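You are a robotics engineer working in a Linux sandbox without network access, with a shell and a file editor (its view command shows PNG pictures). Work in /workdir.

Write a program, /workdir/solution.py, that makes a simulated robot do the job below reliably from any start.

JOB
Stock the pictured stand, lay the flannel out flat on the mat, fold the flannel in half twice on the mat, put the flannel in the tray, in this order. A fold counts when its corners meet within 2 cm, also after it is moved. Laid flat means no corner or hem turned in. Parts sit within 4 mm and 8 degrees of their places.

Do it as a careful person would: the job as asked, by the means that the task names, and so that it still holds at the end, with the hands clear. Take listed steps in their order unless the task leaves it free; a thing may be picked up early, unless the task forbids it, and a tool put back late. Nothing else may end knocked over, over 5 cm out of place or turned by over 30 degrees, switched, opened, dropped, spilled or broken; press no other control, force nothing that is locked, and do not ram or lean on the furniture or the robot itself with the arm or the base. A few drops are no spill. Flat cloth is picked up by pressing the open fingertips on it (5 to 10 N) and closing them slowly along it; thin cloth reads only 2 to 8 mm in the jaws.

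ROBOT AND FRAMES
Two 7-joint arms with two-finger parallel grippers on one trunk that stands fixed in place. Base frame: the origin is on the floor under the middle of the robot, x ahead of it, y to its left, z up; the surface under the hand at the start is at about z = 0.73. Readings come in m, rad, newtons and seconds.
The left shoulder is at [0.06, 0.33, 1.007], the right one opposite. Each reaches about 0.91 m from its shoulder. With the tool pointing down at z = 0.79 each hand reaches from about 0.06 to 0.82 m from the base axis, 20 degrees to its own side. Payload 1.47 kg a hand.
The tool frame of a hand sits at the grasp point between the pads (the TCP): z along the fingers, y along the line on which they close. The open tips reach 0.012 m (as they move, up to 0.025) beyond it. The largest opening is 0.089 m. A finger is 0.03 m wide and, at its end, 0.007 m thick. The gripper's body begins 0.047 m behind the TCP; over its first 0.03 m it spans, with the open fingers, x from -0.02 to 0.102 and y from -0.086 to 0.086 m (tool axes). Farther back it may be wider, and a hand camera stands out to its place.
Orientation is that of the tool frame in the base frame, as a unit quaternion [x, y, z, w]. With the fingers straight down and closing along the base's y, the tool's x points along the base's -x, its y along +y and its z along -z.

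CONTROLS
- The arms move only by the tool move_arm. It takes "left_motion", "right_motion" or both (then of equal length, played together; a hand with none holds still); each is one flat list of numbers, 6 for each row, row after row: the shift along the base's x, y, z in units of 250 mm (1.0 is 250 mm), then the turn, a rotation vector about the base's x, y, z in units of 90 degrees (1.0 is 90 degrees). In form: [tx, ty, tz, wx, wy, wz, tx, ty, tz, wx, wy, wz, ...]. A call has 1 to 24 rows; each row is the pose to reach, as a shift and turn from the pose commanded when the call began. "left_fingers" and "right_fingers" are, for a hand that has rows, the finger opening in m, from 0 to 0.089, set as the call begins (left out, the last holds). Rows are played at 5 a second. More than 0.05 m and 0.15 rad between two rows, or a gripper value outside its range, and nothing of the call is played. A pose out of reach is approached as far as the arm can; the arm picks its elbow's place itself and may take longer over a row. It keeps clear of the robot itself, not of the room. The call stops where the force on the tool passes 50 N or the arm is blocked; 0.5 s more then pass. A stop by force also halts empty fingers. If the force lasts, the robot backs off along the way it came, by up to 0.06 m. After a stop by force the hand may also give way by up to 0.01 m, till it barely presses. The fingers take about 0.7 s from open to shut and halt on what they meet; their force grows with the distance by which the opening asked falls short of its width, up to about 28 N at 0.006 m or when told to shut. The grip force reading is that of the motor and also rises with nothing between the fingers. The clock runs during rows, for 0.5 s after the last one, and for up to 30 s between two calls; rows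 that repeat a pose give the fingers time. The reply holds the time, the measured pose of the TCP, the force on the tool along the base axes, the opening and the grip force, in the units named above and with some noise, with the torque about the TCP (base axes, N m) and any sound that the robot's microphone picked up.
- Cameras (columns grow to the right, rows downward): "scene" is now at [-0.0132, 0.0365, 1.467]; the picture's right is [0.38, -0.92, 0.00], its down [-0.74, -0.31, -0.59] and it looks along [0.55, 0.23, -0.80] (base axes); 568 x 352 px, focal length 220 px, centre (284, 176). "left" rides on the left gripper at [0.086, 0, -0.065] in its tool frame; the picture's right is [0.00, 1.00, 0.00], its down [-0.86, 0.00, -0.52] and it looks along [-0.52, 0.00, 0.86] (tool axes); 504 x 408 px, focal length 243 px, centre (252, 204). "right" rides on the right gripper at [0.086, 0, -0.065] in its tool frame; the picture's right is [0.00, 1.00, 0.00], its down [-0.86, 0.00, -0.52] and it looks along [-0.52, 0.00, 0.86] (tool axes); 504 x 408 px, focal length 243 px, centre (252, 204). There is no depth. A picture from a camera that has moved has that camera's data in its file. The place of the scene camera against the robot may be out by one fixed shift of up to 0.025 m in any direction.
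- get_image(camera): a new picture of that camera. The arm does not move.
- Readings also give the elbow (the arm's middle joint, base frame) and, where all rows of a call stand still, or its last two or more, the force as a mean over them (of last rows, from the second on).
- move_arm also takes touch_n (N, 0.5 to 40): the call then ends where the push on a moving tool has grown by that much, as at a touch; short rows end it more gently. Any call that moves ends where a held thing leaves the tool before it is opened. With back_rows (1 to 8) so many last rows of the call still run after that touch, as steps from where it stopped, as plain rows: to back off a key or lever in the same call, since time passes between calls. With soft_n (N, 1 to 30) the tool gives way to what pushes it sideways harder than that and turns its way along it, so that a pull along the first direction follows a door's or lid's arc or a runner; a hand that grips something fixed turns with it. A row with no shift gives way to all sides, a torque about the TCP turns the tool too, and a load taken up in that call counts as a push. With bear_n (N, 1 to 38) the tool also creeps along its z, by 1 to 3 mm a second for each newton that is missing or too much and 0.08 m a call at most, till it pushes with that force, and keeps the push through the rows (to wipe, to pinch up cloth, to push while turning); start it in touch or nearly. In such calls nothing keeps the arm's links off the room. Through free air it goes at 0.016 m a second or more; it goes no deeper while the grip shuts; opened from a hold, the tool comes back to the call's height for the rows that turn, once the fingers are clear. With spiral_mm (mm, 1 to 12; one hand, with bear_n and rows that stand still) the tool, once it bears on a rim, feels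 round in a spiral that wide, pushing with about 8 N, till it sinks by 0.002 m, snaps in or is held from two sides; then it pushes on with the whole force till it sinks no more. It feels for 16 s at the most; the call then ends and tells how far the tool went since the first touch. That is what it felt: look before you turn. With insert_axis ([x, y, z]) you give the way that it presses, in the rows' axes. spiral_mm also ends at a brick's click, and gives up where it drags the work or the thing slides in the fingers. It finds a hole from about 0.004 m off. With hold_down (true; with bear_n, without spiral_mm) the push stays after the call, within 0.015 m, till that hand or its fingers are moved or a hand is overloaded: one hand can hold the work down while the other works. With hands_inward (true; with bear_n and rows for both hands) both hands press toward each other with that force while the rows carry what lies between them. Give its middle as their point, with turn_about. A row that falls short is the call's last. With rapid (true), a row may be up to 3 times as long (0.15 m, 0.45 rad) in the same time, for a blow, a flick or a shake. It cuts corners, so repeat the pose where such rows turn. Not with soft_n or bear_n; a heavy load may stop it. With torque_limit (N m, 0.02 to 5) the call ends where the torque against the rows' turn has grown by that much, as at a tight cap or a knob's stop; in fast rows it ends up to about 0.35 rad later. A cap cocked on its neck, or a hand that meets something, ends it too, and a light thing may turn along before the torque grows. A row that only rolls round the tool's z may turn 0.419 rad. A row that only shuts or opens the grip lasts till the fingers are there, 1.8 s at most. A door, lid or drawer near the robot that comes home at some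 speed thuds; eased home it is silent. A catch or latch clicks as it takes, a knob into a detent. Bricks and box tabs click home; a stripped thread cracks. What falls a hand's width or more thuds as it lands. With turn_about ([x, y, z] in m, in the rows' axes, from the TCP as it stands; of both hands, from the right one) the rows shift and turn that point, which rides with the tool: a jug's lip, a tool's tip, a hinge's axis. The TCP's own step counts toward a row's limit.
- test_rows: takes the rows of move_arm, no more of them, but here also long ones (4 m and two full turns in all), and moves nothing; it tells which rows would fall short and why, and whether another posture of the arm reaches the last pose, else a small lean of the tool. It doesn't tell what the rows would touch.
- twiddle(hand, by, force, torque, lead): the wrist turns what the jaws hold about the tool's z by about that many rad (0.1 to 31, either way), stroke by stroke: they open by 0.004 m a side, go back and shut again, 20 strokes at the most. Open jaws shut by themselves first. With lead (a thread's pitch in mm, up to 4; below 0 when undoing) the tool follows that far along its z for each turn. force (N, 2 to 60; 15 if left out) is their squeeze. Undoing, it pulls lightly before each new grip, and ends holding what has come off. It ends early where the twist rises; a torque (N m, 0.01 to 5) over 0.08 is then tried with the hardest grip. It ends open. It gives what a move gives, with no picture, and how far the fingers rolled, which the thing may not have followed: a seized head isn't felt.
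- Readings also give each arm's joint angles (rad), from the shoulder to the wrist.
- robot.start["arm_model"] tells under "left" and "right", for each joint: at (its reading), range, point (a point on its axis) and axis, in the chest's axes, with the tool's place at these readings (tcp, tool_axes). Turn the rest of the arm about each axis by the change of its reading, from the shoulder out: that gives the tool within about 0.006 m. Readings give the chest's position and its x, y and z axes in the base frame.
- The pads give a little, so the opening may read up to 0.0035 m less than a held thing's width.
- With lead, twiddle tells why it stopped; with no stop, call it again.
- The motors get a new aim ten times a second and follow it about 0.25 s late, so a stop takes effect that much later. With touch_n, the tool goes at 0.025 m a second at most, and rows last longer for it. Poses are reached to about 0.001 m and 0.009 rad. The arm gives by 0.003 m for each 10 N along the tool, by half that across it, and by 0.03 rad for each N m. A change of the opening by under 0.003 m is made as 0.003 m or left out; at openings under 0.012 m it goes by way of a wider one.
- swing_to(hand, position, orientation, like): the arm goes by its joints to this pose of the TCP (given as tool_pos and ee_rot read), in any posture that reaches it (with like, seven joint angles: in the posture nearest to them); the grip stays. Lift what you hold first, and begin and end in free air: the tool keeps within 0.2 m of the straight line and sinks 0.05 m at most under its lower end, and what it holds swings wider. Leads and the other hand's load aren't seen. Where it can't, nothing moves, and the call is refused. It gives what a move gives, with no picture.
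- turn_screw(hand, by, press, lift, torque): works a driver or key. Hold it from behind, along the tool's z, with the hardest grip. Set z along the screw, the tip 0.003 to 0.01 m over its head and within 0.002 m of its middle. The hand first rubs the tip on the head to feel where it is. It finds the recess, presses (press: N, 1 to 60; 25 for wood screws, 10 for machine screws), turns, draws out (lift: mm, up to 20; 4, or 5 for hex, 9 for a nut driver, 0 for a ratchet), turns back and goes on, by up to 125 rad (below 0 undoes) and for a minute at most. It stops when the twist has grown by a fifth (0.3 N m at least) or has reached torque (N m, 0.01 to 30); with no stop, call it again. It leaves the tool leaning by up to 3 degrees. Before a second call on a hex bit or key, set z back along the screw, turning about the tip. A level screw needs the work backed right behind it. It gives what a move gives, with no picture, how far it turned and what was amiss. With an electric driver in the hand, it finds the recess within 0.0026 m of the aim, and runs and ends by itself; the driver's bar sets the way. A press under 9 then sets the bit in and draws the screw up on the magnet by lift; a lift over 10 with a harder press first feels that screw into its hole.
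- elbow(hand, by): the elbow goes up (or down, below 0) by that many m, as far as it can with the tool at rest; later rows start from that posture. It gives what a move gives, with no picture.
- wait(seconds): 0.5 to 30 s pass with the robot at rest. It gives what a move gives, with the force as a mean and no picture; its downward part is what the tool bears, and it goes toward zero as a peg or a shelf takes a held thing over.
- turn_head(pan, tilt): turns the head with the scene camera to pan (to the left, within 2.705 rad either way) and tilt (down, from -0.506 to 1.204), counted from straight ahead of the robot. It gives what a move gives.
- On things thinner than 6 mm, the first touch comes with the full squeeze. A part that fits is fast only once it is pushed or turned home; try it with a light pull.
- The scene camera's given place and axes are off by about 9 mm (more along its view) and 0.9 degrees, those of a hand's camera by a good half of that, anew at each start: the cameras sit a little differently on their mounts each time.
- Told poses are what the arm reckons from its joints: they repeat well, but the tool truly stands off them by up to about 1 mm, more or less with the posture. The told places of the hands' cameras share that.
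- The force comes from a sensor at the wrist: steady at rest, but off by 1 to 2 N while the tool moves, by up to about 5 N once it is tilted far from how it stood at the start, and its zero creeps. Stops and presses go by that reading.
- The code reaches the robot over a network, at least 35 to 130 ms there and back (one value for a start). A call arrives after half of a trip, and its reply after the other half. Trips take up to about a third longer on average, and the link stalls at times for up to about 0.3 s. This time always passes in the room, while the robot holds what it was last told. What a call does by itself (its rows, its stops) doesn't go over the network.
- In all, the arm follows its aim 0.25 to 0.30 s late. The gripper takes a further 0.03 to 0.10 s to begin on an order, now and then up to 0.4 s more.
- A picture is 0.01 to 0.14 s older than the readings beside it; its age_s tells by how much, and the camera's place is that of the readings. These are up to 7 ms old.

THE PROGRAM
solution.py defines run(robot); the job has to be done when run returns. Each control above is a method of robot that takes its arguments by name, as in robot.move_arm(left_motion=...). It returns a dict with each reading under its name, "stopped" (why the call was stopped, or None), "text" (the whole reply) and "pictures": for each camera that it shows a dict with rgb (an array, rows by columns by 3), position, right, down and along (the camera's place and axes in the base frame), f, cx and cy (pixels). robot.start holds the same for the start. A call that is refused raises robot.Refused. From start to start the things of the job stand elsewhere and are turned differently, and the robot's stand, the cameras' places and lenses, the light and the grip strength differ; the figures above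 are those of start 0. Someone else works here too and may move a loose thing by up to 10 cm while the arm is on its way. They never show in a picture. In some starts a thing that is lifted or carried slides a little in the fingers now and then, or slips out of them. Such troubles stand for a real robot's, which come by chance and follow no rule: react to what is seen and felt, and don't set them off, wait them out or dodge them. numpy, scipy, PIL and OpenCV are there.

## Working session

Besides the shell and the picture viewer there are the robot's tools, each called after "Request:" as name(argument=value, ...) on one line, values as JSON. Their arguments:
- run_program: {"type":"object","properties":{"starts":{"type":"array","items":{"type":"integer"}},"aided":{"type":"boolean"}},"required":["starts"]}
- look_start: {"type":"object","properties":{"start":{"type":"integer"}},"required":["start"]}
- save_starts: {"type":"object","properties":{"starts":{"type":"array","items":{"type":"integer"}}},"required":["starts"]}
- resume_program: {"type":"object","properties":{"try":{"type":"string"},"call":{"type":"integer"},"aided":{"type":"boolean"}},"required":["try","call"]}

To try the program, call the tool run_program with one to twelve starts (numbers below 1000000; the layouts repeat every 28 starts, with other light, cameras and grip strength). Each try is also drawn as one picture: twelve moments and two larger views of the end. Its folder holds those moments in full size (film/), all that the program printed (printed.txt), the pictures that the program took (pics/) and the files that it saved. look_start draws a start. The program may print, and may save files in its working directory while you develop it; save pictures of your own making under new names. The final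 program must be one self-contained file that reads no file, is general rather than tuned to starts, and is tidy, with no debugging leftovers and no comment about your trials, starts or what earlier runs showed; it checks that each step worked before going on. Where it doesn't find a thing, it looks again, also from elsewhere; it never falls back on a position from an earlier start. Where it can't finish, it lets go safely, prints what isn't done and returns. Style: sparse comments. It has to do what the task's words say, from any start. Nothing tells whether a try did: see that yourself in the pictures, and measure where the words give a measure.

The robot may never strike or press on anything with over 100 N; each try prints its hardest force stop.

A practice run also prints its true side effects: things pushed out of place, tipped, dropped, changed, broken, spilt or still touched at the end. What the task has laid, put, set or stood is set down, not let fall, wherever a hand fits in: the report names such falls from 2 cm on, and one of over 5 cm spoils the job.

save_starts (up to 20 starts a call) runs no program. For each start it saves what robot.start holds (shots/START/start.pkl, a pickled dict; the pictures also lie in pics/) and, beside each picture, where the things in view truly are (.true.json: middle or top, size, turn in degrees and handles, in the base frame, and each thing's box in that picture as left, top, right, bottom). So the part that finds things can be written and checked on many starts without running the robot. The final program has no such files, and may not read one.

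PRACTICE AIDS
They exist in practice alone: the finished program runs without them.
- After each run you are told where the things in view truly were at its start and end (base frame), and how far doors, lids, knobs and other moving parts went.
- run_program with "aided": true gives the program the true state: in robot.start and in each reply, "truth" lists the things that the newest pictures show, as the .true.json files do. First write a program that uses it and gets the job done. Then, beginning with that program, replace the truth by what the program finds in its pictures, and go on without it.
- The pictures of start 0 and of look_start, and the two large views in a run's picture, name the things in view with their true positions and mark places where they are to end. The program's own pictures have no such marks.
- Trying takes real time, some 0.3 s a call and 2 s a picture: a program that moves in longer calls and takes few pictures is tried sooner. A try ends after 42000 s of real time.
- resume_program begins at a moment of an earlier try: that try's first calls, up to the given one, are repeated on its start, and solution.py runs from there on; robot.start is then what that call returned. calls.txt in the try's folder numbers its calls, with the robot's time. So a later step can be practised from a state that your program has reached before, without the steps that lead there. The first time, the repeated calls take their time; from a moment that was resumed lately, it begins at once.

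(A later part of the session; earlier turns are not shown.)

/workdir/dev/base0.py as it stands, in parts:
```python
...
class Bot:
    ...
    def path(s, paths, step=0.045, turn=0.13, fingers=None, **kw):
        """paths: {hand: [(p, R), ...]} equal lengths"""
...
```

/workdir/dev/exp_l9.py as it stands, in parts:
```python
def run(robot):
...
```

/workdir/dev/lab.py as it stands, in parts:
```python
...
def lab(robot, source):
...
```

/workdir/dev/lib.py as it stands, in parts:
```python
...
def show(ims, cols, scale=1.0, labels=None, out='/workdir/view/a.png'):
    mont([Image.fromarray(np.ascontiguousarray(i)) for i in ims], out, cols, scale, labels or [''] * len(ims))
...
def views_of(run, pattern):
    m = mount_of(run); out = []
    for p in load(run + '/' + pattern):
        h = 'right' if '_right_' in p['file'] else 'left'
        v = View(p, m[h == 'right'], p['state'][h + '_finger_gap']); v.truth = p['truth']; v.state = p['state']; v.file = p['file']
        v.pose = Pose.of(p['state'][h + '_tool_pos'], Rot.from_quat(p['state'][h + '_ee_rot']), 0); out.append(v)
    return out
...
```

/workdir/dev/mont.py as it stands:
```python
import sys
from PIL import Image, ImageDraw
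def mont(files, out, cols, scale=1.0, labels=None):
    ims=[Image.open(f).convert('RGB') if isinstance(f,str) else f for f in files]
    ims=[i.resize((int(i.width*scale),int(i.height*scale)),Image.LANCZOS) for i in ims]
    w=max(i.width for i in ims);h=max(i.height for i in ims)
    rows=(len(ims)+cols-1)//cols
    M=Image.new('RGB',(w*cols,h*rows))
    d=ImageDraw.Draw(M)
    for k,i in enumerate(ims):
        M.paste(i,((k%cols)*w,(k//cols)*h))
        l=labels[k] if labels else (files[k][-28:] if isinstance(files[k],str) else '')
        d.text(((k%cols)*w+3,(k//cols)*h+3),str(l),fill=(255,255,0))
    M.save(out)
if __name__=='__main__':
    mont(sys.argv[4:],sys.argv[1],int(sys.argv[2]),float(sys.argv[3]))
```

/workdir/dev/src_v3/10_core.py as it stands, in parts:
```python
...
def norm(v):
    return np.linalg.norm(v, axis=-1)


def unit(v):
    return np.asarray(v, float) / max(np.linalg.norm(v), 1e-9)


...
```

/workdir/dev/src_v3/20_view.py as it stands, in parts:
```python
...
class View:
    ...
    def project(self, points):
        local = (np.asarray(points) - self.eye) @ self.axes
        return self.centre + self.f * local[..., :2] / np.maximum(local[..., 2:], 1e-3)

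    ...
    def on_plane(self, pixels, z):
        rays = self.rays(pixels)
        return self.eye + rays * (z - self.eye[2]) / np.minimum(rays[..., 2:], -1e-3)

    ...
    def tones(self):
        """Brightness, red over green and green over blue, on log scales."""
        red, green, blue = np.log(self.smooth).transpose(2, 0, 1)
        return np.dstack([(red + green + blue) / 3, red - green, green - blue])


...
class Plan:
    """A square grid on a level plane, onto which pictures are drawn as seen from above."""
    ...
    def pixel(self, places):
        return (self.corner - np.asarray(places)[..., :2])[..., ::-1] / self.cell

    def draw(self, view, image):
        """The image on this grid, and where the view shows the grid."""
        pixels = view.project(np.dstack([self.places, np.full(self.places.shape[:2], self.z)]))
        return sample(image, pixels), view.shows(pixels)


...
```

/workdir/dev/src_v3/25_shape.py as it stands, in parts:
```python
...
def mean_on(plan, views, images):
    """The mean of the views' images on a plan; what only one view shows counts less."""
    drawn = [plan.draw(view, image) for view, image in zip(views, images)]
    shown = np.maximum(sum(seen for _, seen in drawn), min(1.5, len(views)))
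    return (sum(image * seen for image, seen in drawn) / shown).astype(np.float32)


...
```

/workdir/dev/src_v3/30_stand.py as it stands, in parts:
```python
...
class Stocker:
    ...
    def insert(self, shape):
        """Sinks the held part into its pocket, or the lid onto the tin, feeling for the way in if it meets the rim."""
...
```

```bash
cd /workdir; for s in 56 59 61; do echo "=== $s"; grep -E "^(outline|choose|STEP|pinch|stretched|high|down|near|plan)" runs/035_start$s/log.txt | cut -c1-230 | head -48; done; cat dev/tops.py dev/pm.py dev/cu.py dev/zoom.py
```

```text
=== 56
outline 0.301 uneven 237.0 [0.2474 0.183 ] open 0.3 top 0.802  own 351,205,1 416,176,1 568,163,1 491,354,1
choose 3.63 [('right', array([0.3508, 0.2047]), np.float64(-2.34), np.True_, 'c0[0, 0, 1]'), ('left', array([0.4908, 0.3548]), np.float64(-1.89), np.True_, 'c3[0, -1, 1]')]
near right [4.1544 1.5816] c0[-4, -1, 1]
pinch True ['right'] [0.0027]
near left [3.8222 4.7768] c3[-1, -1, 2]
pinch True ['left'] [0.0033]
stretched 0.19884697611801358 0.2514860702057684 0.0033 0.0027
outline 0.714 uneven 95.8 [0.2904 0.3383] open 0.71 top 0.764  own 335,72,1 572,148,7 658,357,1 323,345,1
STEP lay the flannel out flat -> 0 t=313
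choose 2.06 [('right', array([0.3188, 0.0732]), np.float64(-4.99), np.True_, 'c0[16, -1, 1]'), ('left', array([0.3236, 0.3476]), np.float64(-1.52), np.True_, 'c3[-1, -3, 1]')]
near right [6.0342 4.8649] c0[10, -6, 1]
pinch True ['right'] [0.0033]
near left [ -0.8171 -10.7655] c3[-2, 1, 1]
pinch True ['left'] [0.0027]
stretched 0.2468526040889132 0.2669378289863032 0.0027 0.0033
outline 0.781 uneven 73.3 [0.3011 0.3379] open 0.77 top 0.759  own 320,83,1 584,103,29 640,376,1 336,353,1
STEP lay the flannel out flat -> 0 t=388
choose 1.89 [('left', array([0.641 , 0.3763]), np.float64(-1.57), np.True_, 'c2[-1, 0, 1]'), ('right', array([0.5902, 0.0903]), np.float64(-4.66), np.True_, 'c1[-6, 13, 29]')]
near left [-1.0979  0.6804] c2[0, -1, 1]
pinch True ['left'] [0.0027]
near right None c1[-6, 13, 29]
near right None c1[-2, -12, 29]
pinch True ['right'] [0.0108]
stretched 0.24607954532270157 0.29547421822727116 0.0027 0.0111
outline 1.011 uneven 2.6 [0.3396 0.3402] open 0.99 top 0.742  own 647,26,1 315,40,5 324,371,11 652,360,12
STEP lay the flannel out flat -> 1 t=460
plan [np.float64(0.48), np.float64(0.03)] [0.5015 0.1574] [0. 1.] [(array([0.6543, 0.1939]), np.float64(-3.17)), (array([0.3206, 0.2032]), np.float64(-0.03))]
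pinch True ['left', 'right'] [0.0027, 0.0027]
high open 0.12 top 0.936 PAIRS 11 32 own 667,-4,48 338,-33,41 339,-1,42 658,2,46 [array([ 0.6546, -0.0361,  0.921 ]), array([ 0.3484, -0.0367,  0.92  ])] [0.0027, 0.0027]
down open 0.5 top 0.755 PAIRS 5 7 own 669,73,2 333,75,6 329,77,1 665,76,1 [array([0.6544, 0.2236, 0.7385]), array([0.3483, 0.2238, 0.7386])] [0.0027, 0.0027]
outline 0.515 uneven 167.4 [0.1722 0.3415] open 0.51 top 0.744 PAIRS 5 7 own 669,73,2 333,75,6 329,77,1 665,76,1
STEP fold the flannel once -> 2 t=509
plan [np.float64(0.01)] [0.4257 0.1574] [-1. -0.] [(array([0.5006, 0.239 ]), np.float64(-1.56)), (array([0.5019, 0.0686]), np.float64(-4.7))]
pinch True ['left', 'right'] [0.0039, 0.0027]
high open 0.08 top 0.938 ALL 84 own 608,84,42 598,81,43 621,143,1 623,149,1 [array([0.6196, 0.23  , 0.9196]), array([0.6187, 0.0847, 0.9212])] [0.0039, 0.0027]
down open 0.28 top 0.764 PAIRS 4 17 own 512,78,1 495,76,2 551,159,3 552,163,3 [array([0.3603, 0.229 , 0.7417]), array([0.3601, 0.0855, 0.7407])] [0.0045, 0.0027]
outline 0.294 uneven 236.4 [0.1937 0.2121] open 0.29 top 0.763 PAIRS 3 18 own 513,78,1 495,76,2 551,159,4 552,162,3
STEP fold the flannel again -> 0 t=560
pinch True ['left'] [0.0021]
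outline 0.320 uneven 227.9 [0.1916 0.2743] open 0.31 top 0.782  own 442,140,6 604,156,2 624,253,8 575,294,1
STEP lay the flannel out flat -> 0 t=589
pinch True ['left'] [0.0039]
outline 0.199 uneven 285.4 [0.1759 0.1753] open 0.19 top 0.798  own 518,169,24 483,166,34 570,217,11 478,288,55
STEP lay the flannel out flat -> 0 t=622
choose 4.95 [('left', array([0.5755, 0.2161]), np.float64(-2.52), np.True_, 'c2[-5, 1, 11]'), ('right', array([0.3967, 0.1445]), np.float64(-2.97), np.True_, 'c1[86, 22, 34]')]
near left [-5.6236 -1.0783] c2[0, 2, 11]
pinch True ['left'] [0.0027]
near right [-7.8382  5.8009] c1[97, 15, 31]
=== 59
outline 0.209 uneven 267.4 [0.2011 0.1867] open 0.21 top 0.822  own 339,211,5 400,179,1 556,175,1 456,347,1
choose 2.37 [('right', array([0.3393, 0.2097]), np.float64(-2.68), np.False_, 'c0[0, 1, 5]'), ('left', array([0.4622, 0.3505]), np.float64(-1.99), np.True_, 'c3[-6, -4, 1]')]
near right [-0.7114 -2.7204] c0[0, 4, 5]
pinch True ['right'] [0.002]
near left [3.9964 0.0212] c3[-10, -4, 1]
pinch True ['left'] [0.0036]
stretched 0.19820457205876924 0.3169202537626771 0.0036 0.002
outline 0.784 uneven 129.8 [0.3335 0.3174] open 0.79 top 0.767  own 228,46,1 520,159,7 373,426,1 214,342,-57
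STEP lay the flannel out flat -> 0 t=377
choose 2.12 [('right', array([0.2261, 0.0436]), np.float64(-2.88), np.True_, 'c0[2, 2, 1]'), ('left', array([0.5223, 0.1583]), np.float64(-2.64), np.True_, 'c1[-2, 1, 7]')]
near right [1.539  1.5648] c0[0, 1, 1]
pinch True ['right'] [0.0028]
near left [-1.977  -0.2238] c1[0, 1, 7]
pinch True ['left'] [0.0028]
stretched 0.28124036772360295 0.31011172451625596 0.0028 0.0028
outline 1.017 uneven 9.0 [0.3397 0.3444] open 1.0 top 0.746  own 221,47,11 220,379,10 554,380,1 542,60,16
STEP lay the flannel out flat -> 1 t=451
plan [np.float64(0.43), np.float64(0.0)] [0.3862 0.1583] [0. 1.] [(array([0.5542, 0.2152]), np.float64(-3.13)), (array([0.2152, 0.2122]), np.float64(0.01))]
pinch True ['left', 'right'] [0.0028, 0.0028]
high open 0.1 top 0.935 PAIRS 27 27 own 226,-36,38 224,-9,40 556,-25,37 539,-43,48 [array([ 0.542 , -0.035 ,  0.9197]), array([ 0.2299, -0.0351,  0.9194])] [0.0028, 0.0028]
down open 0.48 top 0.754 PAIRS 7 23 own 218,74,8 219,75,1 556,74,1 542,83,17 [array([0.5416, 0.2232, 0.739 ]), array([0.2307, 0.2242, 0.7394])] [0.0028, 0.0028]
outline 0.514 uneven 171.1 [0.1715 0.3473] open 0.49 top 0.748 PAIRS 8 24 own 218,74,9 219,75,1 556,74,1 542,83,18
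STEP fold the flannel once -> 2 t=499
plan [np.float64(0.0)] [0.3851 0.1583] [-1. -0.] [(array([0.3854, 0.2387]), np.float64(-1.57)), (array([0.3847, 0.0707]), np.float64(-4.72))]
pinch True ['left', 'right'] [0.0036, 0.0025]
high open 0.1 top 0.936 PAIRS 40 50 own 564,74,41 531,163,1 575,140,1 600,86,52 [array([0.579 , 0.2289, 0.9186]), array([0.5796, 0.0874, 0.9203])] [0.0036, 0.0025]
down open 0.28 top 0.764 PAIRS 33 39 own 448,62,1 481,150,1 511,151,14 463,95,15 [array([0.3201, 0.2289, 0.7417]), array([0.3192, 0.0889, 0.7413])] [0.0039, 0.0025]
outline 0.297 uneven 238.2 [0.2015 0.2129] open 0.29 top 0.764 PAIRS 32 38 own 448,61,1 481,148,1 511,150,11 463,93,15
STEP fold the flannel again -> 0 t=547
pinch True ['left'] [0.002]
outline 0.300 uneven 234.5 [0.1691 0.2345] open 0.29 top 0.768  own 493,153,1 430,217,6 396,258,1 354,146,15
STEP lay the flannel out flat -> 0 t=576
choose 3.23 [('right', array([0.2787, 0.1105]), np.float64(-2.79), np.True_, 'c3[75, 36, 15]'), ('left', array([0.4972, 0.1448]), np.float64(-2.9), np.True_, 'c0[-4, 8, 1]')]
near right [-1.2782  2.559 ] c3[77, 33, 15]
pinch True ['right'] [0.0059]
near left [-1.1182  9.898 ] c0[-3, -2, 1]
pinch True ['left'] [0.0039]
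stretched 0.20128515834480687 0.21835713161413492 0.0039 0.0056
outline 0.430 uneven 239.2 [0.2445 0.311 ] open 0.42 top 0.767  own 191,331,7 280,297,5 475,256,1 221,158,1
STEP lay the flannel out flat -> 0 t=645
pinch True ['left'] [0.0048]
outline 0.239 uneven 255.0 [0.1762 0.2112] open 0.23 top 0.785  own 414,271,14 288,274,38 420,223,1 417,153,1
STEP lay the flannel out flat -> 0 t=680
choose 3.09 [('left', array([0.4125, 0.2747]), np.float64(-2.04), np.True_, 'c0[2, -4, 14]'), ('right', array([0.4279, 0.1051]), np.float64(-4.87), np.True_, 'c3[-11, 48, 1]')]
near left [-0.3035 -2.5582] c0[2, -1, 14]
pinch True ['left'] [0.0025]
near right [-21.7834  -2.5031] c3[11, 50, 1]
pinch True ['right'] [0.0045]
=== 61
outline 0.279 uneven 242.2 [0.1851 0.2428] open 0.28 top 0.793  own 328,223,10 369,171,1 485,108,1 504,307,1
choose 2.61 [('right', array([0.4843, 0.1054]), np.float64(0.41), np.False_, 'c2[1, 3, 1]'), ('left', array([0.3244, 0.2177]), np.float64(-3.09), np.False_, 'c0[4, 5, 10]')]
near right [-1.3303  4.1331] c2[2, -1, 1]
pinch True ['right'] [0.0029]
near left [  0.0473 -16.4445] c0[3, 9, 7]
pinch True ['left'] [0.0021]
stretched 0.23981129388431288 0.31874647693105235 0.0021 0.0029
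outline 0.480 uneven 206.0 [0.2843 0.335 ] open 0.48 top 0.767  own 267,387,5 499,172,1 271,75,1 472,160,7
STEP lay the flannel out flat -> 0 t=344
choose 4.99 [('left', array([0.2637, 0.3832]), np.float64(-0.01), np.True_, 'c0[3, 4, 5]'), ('right', array([0.5111, 0.1861]), np.float64(-3.85), np.True_, 'c1[-12, -14, 1]')]
near left [ 2.0354 -0.1503] c0[1, 4, 5]
pinch True ['left'] [0.0025]
near right None c1[-13, -11, 1]
pinch True ['right'] [0.0029]
stretched 0.2746463977027125 0.30031811350776044 0.0025 0.0029
outline 1.010 uneven 3.2 [0.3391 0.3416] open 0.99 top 0.746  own 274,369,4 267,42,16 593,21,1 605,354,1
STEP lay the flannel out flat -> 1 t=418
plan [np.float64(0.88), np.float64(0.4)] [0.4261 0.1578] [0. 1.] [(array([0.6024, 0.1879]), np.float64(-3.19)), (array([0.269 , 0.2032]), np.float64(-0.05))]
pinch True ['left', 'right'] [0.0029, 0.0]
pinch True ['right'] [0.0029]
high open 0.08 top 0.934 PAIRS 13 39 own 261,-14,42 270,-52,40 592,-40,37 586,-29,40 [array([ 0.5786, -0.0359,  0.9189]), array([ 0.2722, -0.0365,  0.9187])] [0.0029, 0.0029]
down open 0.48 top 0.755 PAIRS 9 22 own 255,79,1 267,75,19 594,73,2 588,79,1 [array([0.5795, 0.2234, 0.7391]), array([0.2735, 0.2233, 0.7392])] [0.0029, 0.0029]
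outline 0.510 uneven 169.2 [0.1699 0.342 ] open 0.49 top 0.749 PAIRS 9 23 own 255,79,1 268,74,19 594,73,2 588,79,1
STEP fold the flannel once -> 2 t=485
plan [np.float64(0.0)] [0.3889 0.1578] [-1. -0.] [(array([0.4235, 0.237 ]), np.float64(-1.56)), (array([0.4258, 0.069 ]), np.float64(-4.7))]
pinch True ['left', 'right'] [0.004, 0.0025]
high open 0.09 top 0.937 PAIRS 28 30 own 574,138,1 567,74,52 592,77,39 602,150,1 [array([0.5828, 0.229 , 0.9189]), array([0.5821, 0.0855, 0.9197])] [0.004, 0.0025]
down open 0.28 top 0.759 PAIRS 13 26 own 506,162,1 448,67,1 473,74,1 508,149,1 [array([0.3243, 0.2284, 0.742 ]), array([0.323 , 0.0864, 0.7403])] [0.004, 0.0025]
outline 0.294 uneven 236.4 [0.2009 0.2044] open 0.3 top 0.761 PAIRS 13 26 own 506,162,1 448,67,1 473,74,1 508,149,1
STEP fold the flannel again -> 0 t=539
pinch True ['left'] [0.0021]
outline 0.321 uneven 271.1 [0.1581 0.3241] open 0.32 top 0.778  own 620,247,1 500,154,3 379,133,1 525,212,20
STEP lay the flannel out flat -> 0 t=570
choose 4.81 [('right', array([0.309 , 0.1351]), np.float64(-3.28), np.True_, 'c2[70, -2, 1]'), ('left', array([0.5105, 0.1539]), np.float64(-2.89), np.True_, 'c1[-11, 0, 3]')]
near right [-6.2234  7.5149] c2[76, -10, 1]
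pinch True ['right'] [0.0025]
near left [5.5045 3.9912] c1[-16, -4, 4]
pinch True ['left'] [0.0025]
stretched 0.17883934617186156 0.24667373535448464 0.0021 0.0025
outline 0.453 uneven 269.5 [0.4203 0.2168] open 0.46 top 0.766  own 523,383,1 297,312,28 217,106,15 275,356,1
STEP lay the flannel out flat -> 0 t=647
pinch True ['left'] [0.0021]
outline 0.261 uneven 249.1 [0.1711 0.2121] open 0.26 top 0.796  own 445,257,1 393,236,1 530,132,1 477,193,1
STEP lay the flannel out flat -> 0 t=680
choose 4.13 [('right', array([0.309 , 0.2679]), np.float64(-3.01), np.True_, 'c1[84, -32, 1]'), ('left', array([0.4964, 0.2662]), np.float64(-3.05), np.True_, 'c0[-51, -9, 1]')]
near right None c1[84, -32, 1]
pinch True ['right'] [0.0029]
near left [ 10.2515 -11.2972] c3[-30, -62, 1]
"""tops.py cols cell run... : the top views of the cloth, one row per run"""
import sys; sys.path.insert(0,'/workdir/dev')
from lib import *
cols=int(sys.argv[1]); px=int(sys.argv[2]); ims=[];lab=[]
for r in sys.argv[3:]:
    vs=[v for v in views_of('runs/'+r,'p*_left_view_of.pkl') if 'flannel' in v.truth]
    vs=[v for v in vs if norm(v.eye[:2]-v.truth['flannel']['centre'][:2])<.25]
    for v in vs[-cols:] if cols<0 else vs[:cols]:
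        T=v.truth['flannel']; pl=Plan(T['centre'],.46,.46/px,.732); im=pl.draw(v,v.rgb)[0]
        for k,q in enumerate(T['own_corners']):
            x=tuple(pl.pixel(v.on_plane(v.project(q),.732)).round().astype(int).tolist()); cv2.circle(im,x,2,(255,255,0)); cv2.putText(im,str(k),(x[0]+3,x[1]),0,.35,(255,255,0))
        ims.append(im);lab.append('%s %s %.2f'%(r.split('start')[1],v.file.split('/')[-1][:4],T['lies_open']))
    while len(ims)%cols: ims.append(np.zeros((px,px,3),np.uint8));lab.append('')
show(ims,cols,1,lab)
import sys,pickle
from PIL import Image
sys.path.insert(0,'/workdir/dev')
from mont import mont
fs=sys.argv[3:]
mont([Image.fromarray(pickle.load(open(f,'rb'))['rgb']) for f in fs],'/workdir/view/a.png',int(sys.argv[1]),float(sys.argv[2]),[f.split('/',1)[1][:-4] for f in fs])
"""cu.py hand tags runs...: bright close-ups between the jaws"""
import pickle, cv2, numpy as np, glob, sys
rows=[]; tags=sys.argv[2].split(',')
for r in sys.argv[3:]:
    ims=[]
    for t in tags:
        fs=sorted(glob.glob('/workdir/runs/%s*/p*%s_dbg%s.pkl'%(r,sys.argv[1],t.split(':')[0]))); k=int(t.split(':')[1]) if ':' in t else 0
        im=pickle.load(open(fs[k],'rb'))['rgb'][170:330,190:314].astype(np.float32)/255 if len(fs)>k else np.zeros((160,124,3))
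        im=(np.clip(im*1.3,0,1)**0.5*255).astype(np.uint8); w=min(240,1600//len(tags))
        im=cv2.resize(im,(w,int(w*1.3)),interpolation=cv2.INTER_CUBIC); cv2.putText(im,r+' '+t,(4,14),0,.45,(255,255,0),1); ims.append(im)
    rows.append(np.hstack(ims))
cv2.imwrite('/workdir/view/a.png',np.vstack(rows)[...,::-1])
"""zoom.py half zoom run...: close-ups round the fingertips, one row per hand"""
import sys; sys.path.insert(0,'/workdir/dev')
from lib import *
half=int(sys.argv[1]); px=int(sys.argv[2]); tags=sys.argv[3].split(','); ims=[];lab=[]
for r in sys.argv[4:]:
    r=glob.glob('runs/%s*'%r)[0]
    for h in HANDS:
        for t in tags:
            ps=load(r+'/p*_%s_dbg%s.pkl'%(h,t))
            im=cv2.resize(ps[0]['rgb'][258-half:258+half,252-half:252+half],(px,px),interpolation=cv2.INTER_CUBIC) if ps else np.zeros((px,px,3),np.uint8)
            ims.append(im); lab.append('%s %s %s'%(r[5:8],h[0],t))
show(ims,len(tags),1,lab)
```

```bash
cd /workdir; cat dev/lib.py; for s in 56 57 59 60 61 64 65 69 70 74; do echo "=== $s"; grep -B1 -A7 -E "STEP lay the flannel out flat -> 1" runs/035_start$s/log.txt | grep -E "^(outline|down)" | cut -c1-150 | head -4; done
```

```text
"""Loads src/*.py into this namespace for offline work."""
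import glob, pickle, sys, time
for _f in sorted(glob.glob('/workdir/src/*.py')):
    exec(compile(open(_f).read(), _f, 'exec'))
np.set_printoptions(precision=4, suppress=True, linewidth=200)
from PIL import Image
sys.path.insert(0, '/workdir/dev')
from mont import mont
def load(pattern):
    return [dict(pickle.load(open(f, 'rb')), file=f) for f in sorted(glob.glob(pattern))]
def show(ims, cols, scale=1.0, labels=None, out='/workdir/view/a.png'):
    mont([Image.fromarray(np.ascontiguousarray(i)) for i in ims], out, cols, scale, labels or [''] * len(ims))
NAMES = {'stand': 'polishing stand', 'tin': 'wax tin', 'lid': 'wax tin lid', 'block': 'buffing block', 'rouge': 'rouge bar', 'board': 'polishing board'}
def overlay(view, things, half=60, zoom=3, centre=None, ):
    c = view.project(things[0].p if centre is None else centre).round()
    im = cv2.resize(cv2.getRectSubPix(view.rgb, (2 * half + 1, 2 * half + 1), tuple(c)), None, fx=zoom, fy=zoom, interpolation=cv2.INTER_CUBIC)
    for t in things:
        for q in t.edges_in(view)[1]:
            q = (q - c + half + .5) * zoom - .5
            cv2.circle(im, (int(round(q[0] * 8)), int(round(q[1] * 8))), 8, (0, 255, 255), -1, cv2.LINE_AA, 3)
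    return im
def tilt_deg(t): return np.degrees(np.arccos(np.clip(t.axis[2], -1, 1)))
def yaw_deg(t): return np.degrees(angle_of(t.rot.apply([1, 0, 0])))
def layout(s):
    import json
    T = {}
    for f in glob.glob('/workdir/shots/%d/**/*.true.json' % (s % 28), recursive=True):
        t = json.load(open(f)); t = t if isinstance(t, list) else t.get('things', t)
        T.update({x['name']: x for x in t})
    return T
def against_truth(t): return ""
import re
def mount_of(run):
    t = open(run + '/log.txt').read()
    return [np.array(eval(x)) for x in re.findall(r"array\((\[[^]]*\])\)", t[t.index('wall'):].split('\n')[0])]
def views_of(run, pattern):
    m = mount_of(run); out = []
    for p in load(run + '/' + pattern):
        h = 'right' if '_right_' in p['file'] else 'left'
        v = View(p, m[h == 'right'], p['state'][h + '_finger_gap']); v.truth = p['truth']; v.state = p['state']; v.file = p['file']
        v.pose = Pose.of(p['state'][h + '_tool_pos'], Rot.from_quat(p['state'][h + '_ee_rot']), 0); out.append(v)
    return out
def true_thing(shape, truth):
    t = truth[NAMES[shape.name]]
    return Thing(shape, t['centre'], turned(np.radians(t['yaw']))), t['tilt']
def cloth_truth(): return ''
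def corner_truth(p): return ''
def dbg(*a): pass
def dbg_look(*a): pass
=== 56
outline 1.011 uneven 2.6 [0.3396 0.3402] open 0.99 top 0.742  own 647,26,1 315,40,5 324,371,11 652,360,12
down open 0.5 top 0.755 PAIRS 5 7 own 669,73,2 333,75,6 329,77,1 665,76,1 [array([0.6544, 0.2236, 0.7385]), array([0.3483, 0.2238, 0.7386])] [0.0027, 
outline 1.005 uneven 2.3 [0.3398 0.3453] open 0.98 top 0.744  own 651,46,10 324,48,12 320,380,12 652,374,7
down open 0.5 top 0.754 PAIRS 11 20 own 665,72,8 337,74,19 328,76,1 666,80,1 [array([0.6534, 0.2232, 0.7389]), array([0.3486, 0.2236, 0.739 ])] [0.002
=== 57
outline 1.010 uneven 8.3 [0.3403 0.3396] open 1.0 top 0.742  own 281,49,10 283,382,10 613,377,9 608,50,1
down open 0.48 top 0.756 PAIRS 5 6 own 282,73,5 283,77,1 618,75,1 614,73,3 [array([0.6046, 0.2241, 0.7387]), array([0.2945, 0.2228, 0.7391])] [0.0027,
=== 59
outline 1.017 uneven 9.0 [0.3397 0.3444] open 1.0 top 0.746  own 221,47,11 220,379,10 554,380,1 542,60,16
down open 0.48 top 0.754 PAIRS 7 23 own 218,74,8 219,75,1 556,74,1 542,83,17 [array([0.5416, 0.2232, 0.739 ]), array([0.2307, 0.2242, 0.7394])] [0.002
=== 60
outline 1.007 uneven 15.0 [0.3408 0.3394] open 0.99 top 0.754  own 316,111,9 288,439,1 615,472,4 628,160,24
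=== 61
outline 1.010 uneven 3.2 [0.3391 0.3416] open 0.99 top 0.746  own 274,369,4 267,42,16 593,21,1 605,354,1
outline 0.994 uneven 9.4 [0.3409 0.3377] open 0.98 top 0.747  own 269,52,1 586,76,11 584,395,1 259,376,17
=== 64
outline 0.984 uneven 11.1 [0.3371 0.3397] open 0.98 top 0.742  own 255,98,10 271,423,10 605,418,3 575,85,2
down open 0.49 top 0.755 PAIRS 9 13 own 280,110,13 283,113,5 621,111,1 609,113,5 [array([0.6031, 0.2614, 0.7384]), array([0.2962, 0.2606, 0.7386])] [0
outline 0.980 uneven 14.6 [0.3394 0.3354] open 0.97 top 0.747  own 610,437,16 609,115,1 278,103,7 287,421,17
=== 65
outline 1.006 uneven 12.6 [0.342  0.3384] open 0.98 top 0.747  own 589,351,1 586,28,1 257,13,4 270,334,17
down open 0.49 top 0.755 PAIRS 23 35 own 602,78,8 582,88,3 256,81,3 285,100,1 [array([0.5821, 0.2242, 0.74  ]), array([0.2781, 0.2241, 0.7387])] [0.00
=== 69
outline 1.016 uneven 3.9 [0.3429 0.3395] open 0.98 top 0.743  own 586,5,1 250,12,1 247,340,10 576,337,12
down open 0.5 top 0.755 PAIRS 11 12 own 596,74,2 260,69,4 250,75,1 586,78,1 [array([0.5742, 0.2233, 0.7389]), array([0.2653, 0.2231, 0.7383])] [0.0027
=== 70
outline 0.996 uneven 4.1 [0.339  0.3406] open 0.98 top 0.742  own 237,128,6 235,460,9 567,468,10 564,138,4
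down open 0.48 top 0.754  own 235,148,5 304,215,1 575,151,1 563,149,7 [array([0.5582, 0.2986, 0.7412]), array([0.2502, 0.2985, 0.7386])] [0.0028, 0.00
=== 74
outline 1.008 uneven 1.0 [0.3385 0.3401] open 0.99 top 0.741  own 582,66,1 584,398,3 253,404,9 252,73,8
outline 0.473 uneven 191.3 [0.1914 0.3413] open 0.48 top 0.763 PAIRS 12 35 own 546,82,3 558,82,1 254,217,1 265,249,11
outline 0.984 uneven 9.9 [0.3337 0.3442] open 0.97 top 0.747  own 257,79,4 262,405,17 580,413,1 575,88,16
down open 0.51 top 0.756 PAIRS 14 51 own 271,177,3 272,228,1 588,215,2 592,215,15 [array([0.5805, 0.3604, 0.7397]), array([0.2719, 0.3601, 0.7409])] [
```

```bash
cd /workdir; cat > dev/flats.py <<'E'
"""flats.py run...: the flat state before the first fold, corners enlarged"""
import sys; sys.path.insert(0,'/workdir/dev')
from lib import *
ims=[];lab=[]
for r in sys.argv[1:]:
    vs=[v for v in views_of('runs/'+r,'p*_left_view_of.pkl') if 'flannel' in v.truth and v.truth['flannel']['lies_open']>.96]
    vs=[v for v in vs if norm(v.eye[:2]-v.truth['flannel']['centre'][:2])<.25]
    v=vs[0]; T=v.truth['flannel']
    g=lambda im:(np.clip(im/255*1.3,0,1)**.6*255).astype(np.uint8)
    pl=Plan(T['centre'],.42,.42/240,.732); ims.append(g(pl.draw(v,v.rgb)[0])); lab.append(r[4:])
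    for k,q in enumerate(T['own_corners']):
        c=np.array(q[:2])+.02*unit(np.array(T['centre'][:2])-q[:2])
        pl=Plan(c,.1,.1/240,.732); im=g(pl.draw(v,v.rgb)[0])
        cv2.circle(im,tuple(pl.pixel(v.on_plane(v.project(q),.732)).round().astype(int).tolist()),2,(255,255,0))
        ims.append(im); lab.append('c%d z%d'%(k,(q[2]-.73)*1000))
show(ims,5,1,lab)
E
python3 dev/flats.py 035_start59 035_start60 035_start61 035_start65 035_start74
```

```text
(no output)
```

View /workdir/view/a.png

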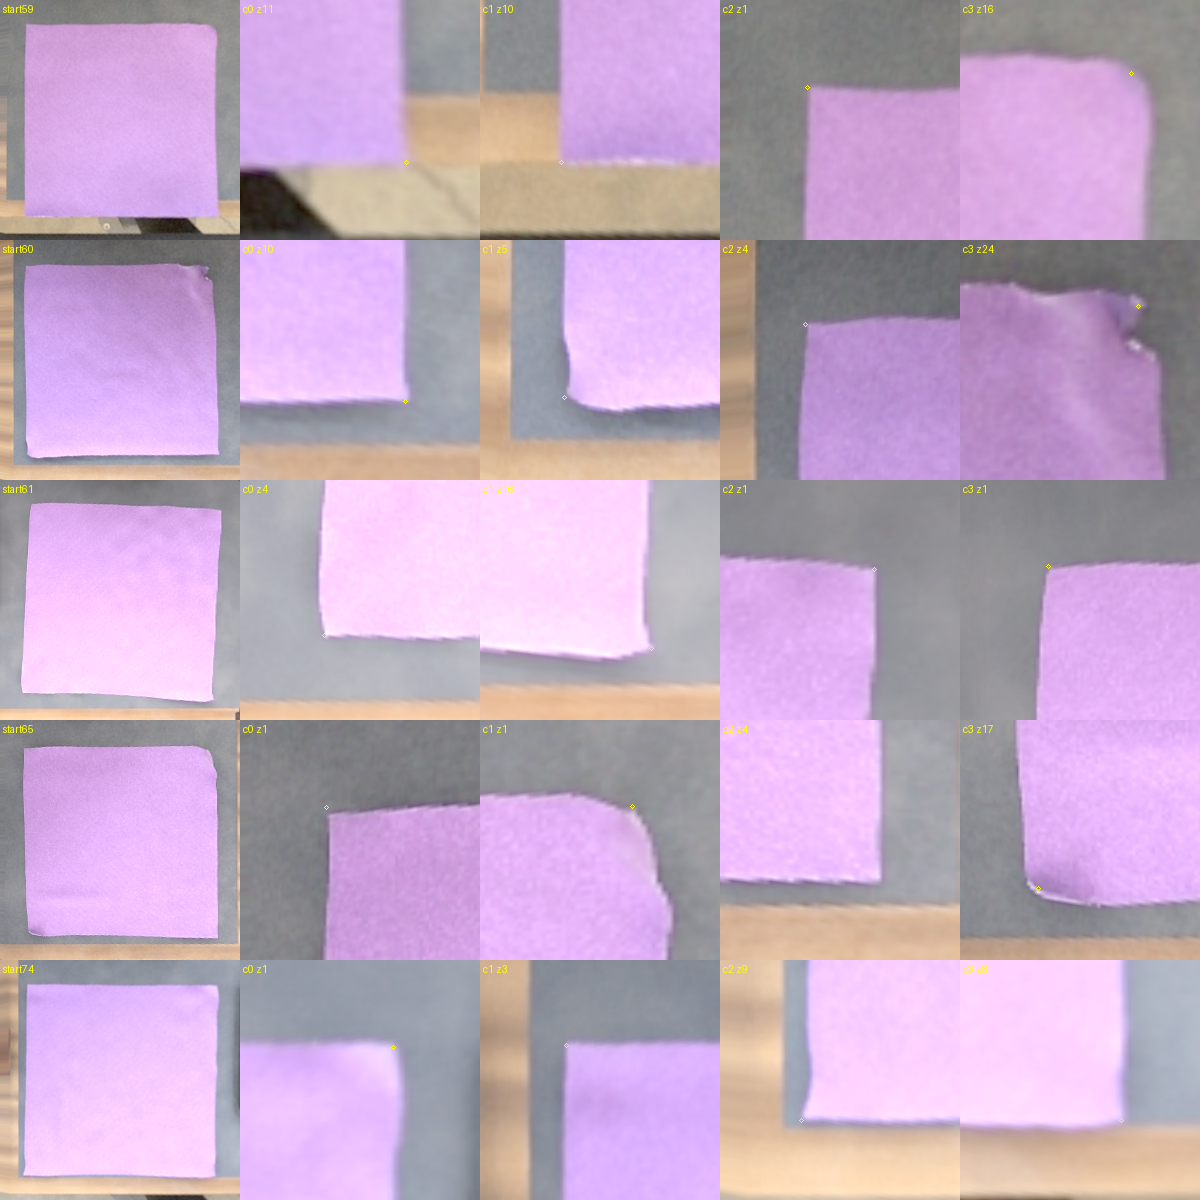

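```bash
cd /workdir; for s in 56 57 59 60 61 64 65 66 67 69 70 74; do echo "$s $(grep -E '^mat ' runs/035_start$s/log.txt) $(grep -E '^spot' runs/035_start$s/log.txt | head -1)"; done; grep -n "def find_level" -A42 src/25_shape.py; grep -n "MAT" src/25_shape.py
```

```text
56 mat 0.83 [[ 1.5 -0.9 -0. ] t0.0/0 y0.0] spot [-0.0141 -0.0286] 0.0
57 mat 0.71 [[ 0.1 -0.5 -0. ] t0.0/0 y0.1] spot [-0.0047  0.0191] 0.0
59 mat 0.55 [[-49.7   0.5   0. ] t0.0/0 y0.1] spot [-0.0141  0.0143] 0.0
60 mat 0.78 [[-0.   0.4 -0. ] t0.0/0 y-0.1] spot [-0.0187  0.0286] 0.0
61 mat 0.80 [[-0.5 -0.   0. ] t0.0/0 y-0.0] spot [-0.0187  0.0143] 0.0
64 mat 0.81 [[-0.1  0.  -0. ] t0.0/0 y-0.0] spot [-0.0047  0.0143] 0.0
65 mat 0.70 [[-1.   0.9  0. ] t0.0/0 y0.0] spot [-0.0234 -0.0048] 0.0
66 mat 0.78 [[-0.5  0.6  0. ] t0.0/0 y-0.1] spot [-0.0047  0.0095] 0.0
67 mat 0.83 [[ 0.2 -0.3 -0. ] t0.0/0 y-0.0] spot [-0.0187  0.0334] 0.0
69 mat 0.72 [[-30.1  -0.4  -0. ] t0.0/0 y-0.1] spot [-0.0047 -0.0191] 0.0
70 mat 0.66 [[-22.1   0.2   0. ] t0.0/0 y-0.0] spot [-0.0281  0.043 ] 0.0
74 mat 0.71 [[ 0.2  0.2 -0. ] t0.0/0 y-0.1] spot [-0.0328  0.043 ] 0.0
216:def find_level(shape, views, middle, yaws):
217-    guesses = sweep(shape, TABLE + shape.size[2], views, middle, 0.8, yaws, 3)
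218-    return best_of(fit(guess, views, (4, 3, 2, 2), LEVEL) for guess in guesses)
219-
220-
221-def find_stand(views, middle, size):
222-    tried = []
223-    for view in views:
224-        for guess in sweep(STAND, BOARD_TOP + 0.02, [view], middle, size, np.arange(0, 2 * PI, PI / 30), 2):
225-            guess = fit(guess, [view], (6, 4, 3, 2), np.diag([1e3, 1e3, 1e6, 1e4, 100, 10]))
226-            tried.append(fit(guess, views))
227-    stand = best_of(tried)
228-    return stand if stand.tilt > 0.03 else fit(Thing(STAND, stand.p, turned(stand.yaw)), views, (2, 2, 1.5), RESTING)
229-
230-
231-def likeness(shape, view):
232-    """How much each pixel has the colour of a part or of the leaflet's paper (0 to 1)."""
233-    bright, red, green = view.tones.transpose(2, 0, 1)
234-    if shape is LID:
235-        return rises(-red, 0.1, 0.35)
236-    if shape is ROUGE:
237-        return rises(red - 0.5 * green, 0.35, 0.55) * rises(green, -0.2, -0.05)
238-    light = rises(bright - np.median(bright), 0.1, 0.55)
239-    if shape is BLOCK:
240-        return light * rises(green, 0.18, 0.33) * rises(-red, -0.45, -0.33)
241-    return light * rises(-green, -0.38, -0.26) * rises(green, -0.15, -0.05) * rises(-np.abs(red - 0.1), -0.3, -0.18)
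242-
243-
244-def attitudes(shape, lean):
245-    """The ways in which a part may lie level, and those in which it may be propped on an edge."""
246-    upright = [turned(a) for a in np.arange(1 if shape.form == "disc" else 3 if shape is ROUGE else 6) * PI / 6]
247-    falls = {ROUGE: [(0, 1, 0)], TIN: [(0, 1, 0)], BLOCK: [(0, 1, 0), (1, 0, 0)], LID: []}[shape] if shape is ROUGE or lean > 0.4 else []
248-    fallen = [turned(a) * Rot.from_rotvec(PI / 2 * vec(axis)) for axis in falls for a in np.arange(8 if shape is ROUGE else 16) * PI / 8]
249-    leans = [Rot.from_rotvec(lean * vec(heading(a + lean), 0)) for a in np.arange(6) * PI / 3]
250-    return upright + fallen, upright + (fallen if shape is ROUGE else [lean * rot for lean in leans for rot in upright])
251-
252-
253-def settled(shape, rot, place, floor):
254-    thing = Thing(shape, vec(place[:2], 0), rot)
255-    return Thing(shape, vec(place[:2], floor - thing.hull()[:, 2].min()), rot)
256-
257-
258-def middle_of(views, colours, spot, radius):
47:MAT = Shape("mat", "box", (0.41, 0.44, 0.0), 0.0, frame(0, (0.41, 0.44), 1, spacing=0.005))
```

```bash
cd /workdir; sed -n 1,215p src/25_shape.py; ls runs/035_start59 | head -30
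```

```text
# ---------------------------------------------------------------- rigid things

def line(a, b, face, other_face, rounding=0.0, spacing=0.003):
    """Samples of an edge; each row holds a point, the tangent, the normals of the two faces and the rounding."""
    a, b = np.asarray(a, float), np.asarray(b, float)
    count = max(2, round(norm(b - a) / spacing))
    return np.array([vec(a + (b - a) * (k + 0.5) / count, unit(b - a), face, other_face, rounding) for k in range(count)])


def ring(z, radius, cap, wall=1.0, x=0.0):
    return np.array([vec(vec(x, 0) + radius * heading(a), z, left_of(heading(a)), 0, cap * UP, wall * heading(a), 0, 0)
                     for a in np.arange(0, 2 * PI, 0.003 / radius)])


def frame(z, size, cap, wall=1.0, x=0.0, **options):
    corners = np.array([[1, 1], [-1, 1], [-1, -1], [1, -1]]) * np.asarray(size) / 2 + [x, 0]
    return np.vstack([line(vec(a, z), vec(b, z), cap * UP, vec(wall * left_of(unit(a - b)), 0), **options)
                      for a, b in zip(corners, np.roll(corners, -1, 0))])


def posts(low, high, size, **options):
    return np.vstack([line(vec(corner * size / 2, low), vec(corner * size / 2, high), (corner[0], 0, 0), (0, corner[1], 0), **options)
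                      for corner in grid((-1, 1), (-1, 1))])


class Shape:
    """A box, disc, rim or tent with the edges that pictures show of it; berth is the room that a hand leaves it."""

    def __init__(self, name, form, size, berth, *edges):
        self.name, self.form, self.size, self.berth, self.edges = name, form, np.array(size), berth, np.vstack(edges)


POCKET_X = {"tin": -0.056, "block": 0.009, "rouge": 0.0675}
POCKET_DEPTH = 0.014
STAND = Shape("stand", "box", (0.19, 0.08, 0.022), 0.0015,
              frame(0.011, (0.19, 0.08), 1, spacing=0.005), ring(0.011, 0.0265, 1, 0, POCKET_X["tin"]),
              frame(0.011, (0.0355, 0.0515), 1, 0, POCKET_X["block"]), frame(0.011, (0.0235, 0.0235), 1, 0, POCKET_X["rouge"]))
TIN = Shape("tin", "disc", (0.052, 0.052, 0.032), 0.003,
            ring(0.016, 0.0245, 1), ring(0.011, 0.023, 0, -1), ring(0.0083, 0.026, 0), ring(-0.0157, 0.0255, -1))
LID = Shape("lid", "disc", (0.055, 0.055, 0.011), 0.003, ring(0.0056, 0.0255, 1), ring(-0.0055, 0.027, -1))
BLOCK = Shape("block", "box", (0.034, 0.05, 0.038), 0.003,
              frame(0.0137, (0.0245, 0.0407), 1, rounding=0.004), posts(-0.008, 0.0137, (0.0245, 0.0407), rounding=0.004),
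              frame(-0.019, (0.034, 0.0497), -1), frame(-0.011, (0.032, 0.05), 0))
ROUGE = Shape("rouge", "box", (0.022, 0.022, 0.055), 0.003,
              frame(0.027, (0.0213, 0.0213), 1), frame(-0.027, (0.0213, 0.0213), -1), posts(-0.027, 0.027, (0.0213, 0.0213)))
BOARD = Shape("board", "box", (0.33, 0.21, 0.01), 0.001, frame(0.005, (0.33, 0.21), 1, spacing=0.005))
MAT = Shape("mat", "box", (0.41, 0.44, 0.0), 0.0, frame(0, (0.41, 0.44), 1, spacing=0.005))
TRAY = Shape("tray", "rim", (0.235, 0.235, 0.022), 0.003, frame(0.011, (0.235, 0.235), 1, spacing=0.005))
LEAFLET = Shape("leaflet", "tent", (0.193, 0.42, 0.265), 0.009, frame(-0.1325, (0.193, 0.42), 1))
PARTS = (TIN, LID, BLOCK, ROUGE)


class Thing:
    """A shape with the place of its middle and its turn; score is the share of its edges that the pictures showed."""

    def __init__(self, shape, p, rot, score=0.0):
        self.shape, self.p, self.rot, self.score = shape, np.array(p, float), rot, score

    @property
    def axis(self):
        return self.rot.apply(UP)

    @property
    def tilt(self):
        return np.arccos(np.clip(self.axis[2], -1, 1))

    @property
    def level(self):
        return np.abs(self.rot.as_matrix()[2]).max() > 0.99999

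    @property
    def yaw(self):
        return angle_of(self.rot.apply([1, 0, 0]))

    def point(self, local):
        return self.p + self.rot.apply(local)

    def local(self, points):
        return self.rot.apply(points - self.p, inverse=True)

    def inside(self, other):
        """This thing in the frame of a pose or of another thing."""
        return Thing(self.shape, other.rot.apply(self.p - other.p, inverse=True), other.rot.inv() * self.rot, self.score)

    def carried_by(self, other):
        return Thing(self.shape, other.point(self.p), other.rot * self.rot, self.score)

    def hull(self):
        if self.shape.form == "disc":
            return self.point([vec(heading(a), z) * self.shape.size / 2 for a in np.arange(16) * PI / 8 for z in (-1, 1)])
        return self.point(grid(np.linspace(-1, 1, 9 if self.shape is STAND else 3), (-1, 0, 1), (-1, 1)) * self.shape.size / 2)

    def distance(self, points):
        """How far points are from the surface; below 0 inside."""
        local, half = self.local(points), self.shape.size / 2
        over = np.abs(local) - half
        if self.shape.form == "disc":
            over = np.column_stack([norm(local[:, :2]) - half[0], over[:, 2]])
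        elif self.shape.form == "rim":
            over = np.column_stack([np.abs(over[:, :2].max(1) + 0.006) - 0.006, over[:, 2]])
        elif self.shape.form == "tent":
            over[:, 0] += (local[:, 2] + half[2]) * half[0] / (2 * half[2])
        return norm(np.maximum(over, 0)) + np.minimum(over.max(1), 0)

    def inset(self, places):
        """How far places lie inside the outline of a level box; below 0 outside."""
        places = np.atleast_2d(places)[:, :2]
        return np.min(self.shape.size[:2] / 2 - np.abs(self.local(np.insert(places, 2, self.p[2], 1))[:, :2]), 1)

    def edges_in(self, view):
        """The points of the edges that a view shows, their pixels and the ways across them in the picture."""
        turn, edges = self.rot.as_matrix().T, self.shape.edges
        sight = turn @ (view.eye - self.p) - edges[:, :3]
        front = np.column_stack([np.sum(sight * edges[:, k:k + 3], 1) > 0 for k in (6, 9)])
        keep = np.where(edges[:, 12] > 0, front[:, 0] != front[:, 1], front.any(1))
        edges, sight = edges[keep], sight[keep]
        out = np.cross(edges[:, 3:6], sight)
        out *= (np.sign(np.sum(out * (edges[:, 6:9] + edges[:, 9:12]), 1)) / (norm(out) + 1e-9))[:, None]
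        points = self.p + (edges[:, :3] + edges[:, 12:] * out) @ turn
        pixels = view.project(points)
        along = view.project(points + 1e-4 * edges[:, 3:6] @ turn) - pixels
        keep = view.shows(pixels)
        return points[keep], pixels[keep], (along[:, ::-1] * [1, -1] / (norm(along)[:, None] + 1e-12))[keep]


# ---------------------------------------------------------------- finding them by their edges

LOOSE = np.diag([1e3] * 3 + [10] * 3)
LEVEL = np.diag([1e3, 1e3, 1e10, 1e8, 1e8, 10])
RESTING = np.diag([1e3, 1e3, 1e6, 1e8, 1e8, 10])


def nearest_edges(view, pixels, across, span):
    """How far off the likeliest edge lies across each pixel, and how clear it is (0 to 1)."""
    steps = np.arange(-span - 1, span + 1.1, 0.5)
    profile = sample(view.smooth, pixels[:, None] + across[:, None] * steps[:, None])
    slope = norm(profile[:, 2:] - profile[:, :-2]) / profile.mean((1, 2))[:, None]
    clear = slope / (slope + 0.1)
    crests = (slope[:, 1:-1] >= slope[:, 2:]) & (slope[:, 1:-1] >= slope[:, :-2])
    best = np.argmax(crests * clear[:, 1:-1] * np.exp(-0.7 * (steps[2:-2] / span) ** 2), 1)
    rows = np.arange(len(best))
    before, top, after = (slope[rows, best + k] for k in range(3))
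    fraction = np.clip((after - before) / (2 * (2 * top - before - after) + 1e-9), -0.5, 0.5)
    return steps[best + 2] + 0.5 * fraction, crests[rows, best] * clear[rows, best + 1]


def fit(thing, views, spans=(6, 5, 4, 3, 2, 2, 1.5), trust=LOOSE):
    """Moves a thing till its edges lie on those of the pictures; trust (6 x 6) holds it to where it starts."""
    first = thing
    for span in spans:
        rows, misses, weights = [], [], []
        for view in views:
            points, pixels, across = thing.edges_in(view)
            if len(points) < 5:
                continue
            miss, clear = nearest_edges(view, pixels, across, span)
            pull = np.column_stack([across * view.f, np.sum(across * (view.centre - pixels), 1)]) @ view.axes.T
            pull /= ((points - view.eye) @ view.axes[:, 2])[:, None]
            rows.append(np.hstack([pull, np.cross(points - thing.p, pull)]))
            misses.append(miss)
            weights.append(clear)
        if not rows:
            return Thing(thing.shape, thing.p, thing.rot)
        rows, misses, weights = np.vstack(rows), np.hstack(misses), np.hstack(weights)
        strayed, step = vec(thing.p - first.p, (thing.rot * first.rot.inv()).as_rotvec()), np.zeros(6)
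        for _ in range(3):
            weighted = rows.T * weights ** 2 / (1 + ((misses - rows @ step) / (0.35 * span)) ** 2)
            step = np.linalg.solve(weighted @ rows + trust, weighted @ misses - trust @ strayed)
        score = np.sum(rises(weights, 0.15, 0.5) * np.exp(-0.6 * (misses - rows @ step) ** 2)) / (len(weights) + 6)
        thing = Thing(thing.shape, thing.p + step[:3], Rot.from_rotvec(step[3:]) * thing.rot, score)
    return thing


def best_of(things):
    return max(things, key=lambda thing: thing.score)


def peaks(values, count, apart):
    """The pixels of the highest local maxima."""
    rows, cols = np.nonzero(values == ndimage.maximum_filter(values, apart))
    return np.column_stack([cols, rows])[np.argsort(-values[rows, cols])[:count]]


def mean_on(plan, views, images):
    """The mean of the views' images on a plan; what only one view shows counts less."""
    drawn = [plan.draw(view, image) for view, image in zip(views, images)]
    shown = np.maximum(sum(seen for _, seen in drawn), min(1.5, len(views)))
    return (sum(image * seen for image, seen in drawn) / shown).astype(np.float32)


def edge_field(plan, views):
    """Edges on a plan as complex numbers: the size is how clear they are, the angle twice their normal's."""
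    field = 0
    for view in views:
        image, seen = plan.draw(view, np.log(view.smooth))
        rise_y, rise_x = (cv2.Sobel(image, -1, *order) / 8 for order in ((1, 0), (0, 1)))
        way = np.sum((rise_x + 1j * rise_y) ** 2, 2)
        field = field + ndimage.binary_erosion(seen) * way / (np.abs(way) + 0.04 ** 2)
    return ndimage.gaussian_filter(field, 1.0).astype(np.complex64)


def sweep(shape, z, views, middle, size, yaws, count):
    """The likeliest places of a level shape whose first edge is at height z."""
    plan = Plan(middle, size, 0.003, z)
    field, reach, found = edge_field(plan, views), int(norm(shape.size) / 2 / plan.cell) + 1, []
    for yaw in yaws:
        points, tangents = (turned(yaw).apply(shape.edges[:, k:k + 3]) for k in (0, 3))
        stamp = np.zeros((2 * reach + 1,) * 2, np.complex64)
        stamp[tuple(np.round(reach - points[:, :2] / plan.cell).astype(int).T)] = -(tangents[:, 0] + 1j * tangents[:, 1]) ** 2
        match = sum(cv2.filter2D(part(field).copy(), -1, part(stamp).copy(), borderType=cv2.BORDER_CONSTANT) for part in (np.real, np.imag))
        row, col = np.unravel_index(match.argmax(), match.shape)
        found.append(Thing(shape, vec(plan.place([col, row]), z - shape.edges[0, 2]), turned(yaw), match.max()))
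    return sorted(found, key=lambda thing: -thing.score)[:count]


calls.txt
film
film.png
log.txt
p003_left_survey.pkl
p004_right_survey.pkl
p006_left_survey.pkl
p007_right_survey.pkl
p009_left_survey.pkl
p010_right_survey.pkl
p012_left_survey.pkl
p013_right_survey.pkl
p015_left_survey.pkl
p016_right_survey.pkl
p020_left_view_of.pkl
p023_left_view_of.pkl
p026_left_take.pkl
p036_left_view_of.pkl
p039_left_view_of.pkl
p042_left_take.pkl
p055_left_view_of.pkl
p058_left_view_of.pkl
p061_left_view_of.pkl
p064_left_view_of.pkl
p067_left_take.pkl
p075_left_hover.pkl
p081_left_line_up.pkl
p085_left_insert.pkl
p088_left_view_of.pkl
p091_left_view_of.pkl
```

```bash
cd /workdir; cat > dev/t_mat.py <<'E'
import sys; sys.path.insert(0,'/workdir/dev')
from lib import *
ims=[];lab=[]
for r in sys.argv[1:]:
    vs=views_of('runs/'+r,'p0*_survey.pkl')
    T={}
    for v in vs: T.update(v.truth)
    pl=Plan((.47,.2),.8,.002)
    im=mean_on(pl,vs,[v.rgb[...,0].astype(np.float32) for v in vs]); ch=[mean_on(pl,vs,[v.rgb[...,k].astype(np.float32) for v in vs]) for k in range(3)]
    ims.append(np.dstack(ch).astype(np.uint8)); lab.append(r)
    t=mean_on(pl,vs,[v.tones[...,1]+v.tones[...,2] for v in vs])
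    ims.append(np.dstack([np.clip(128+200*t,0,255).astype(np.uint8)]*3)); lab.append('r/b')
show(ims,4,1,lab)
E
python3 dev/t_mat.py 035_start59 035_start69 035_start70 035_start56
```

```text
(no output)
```

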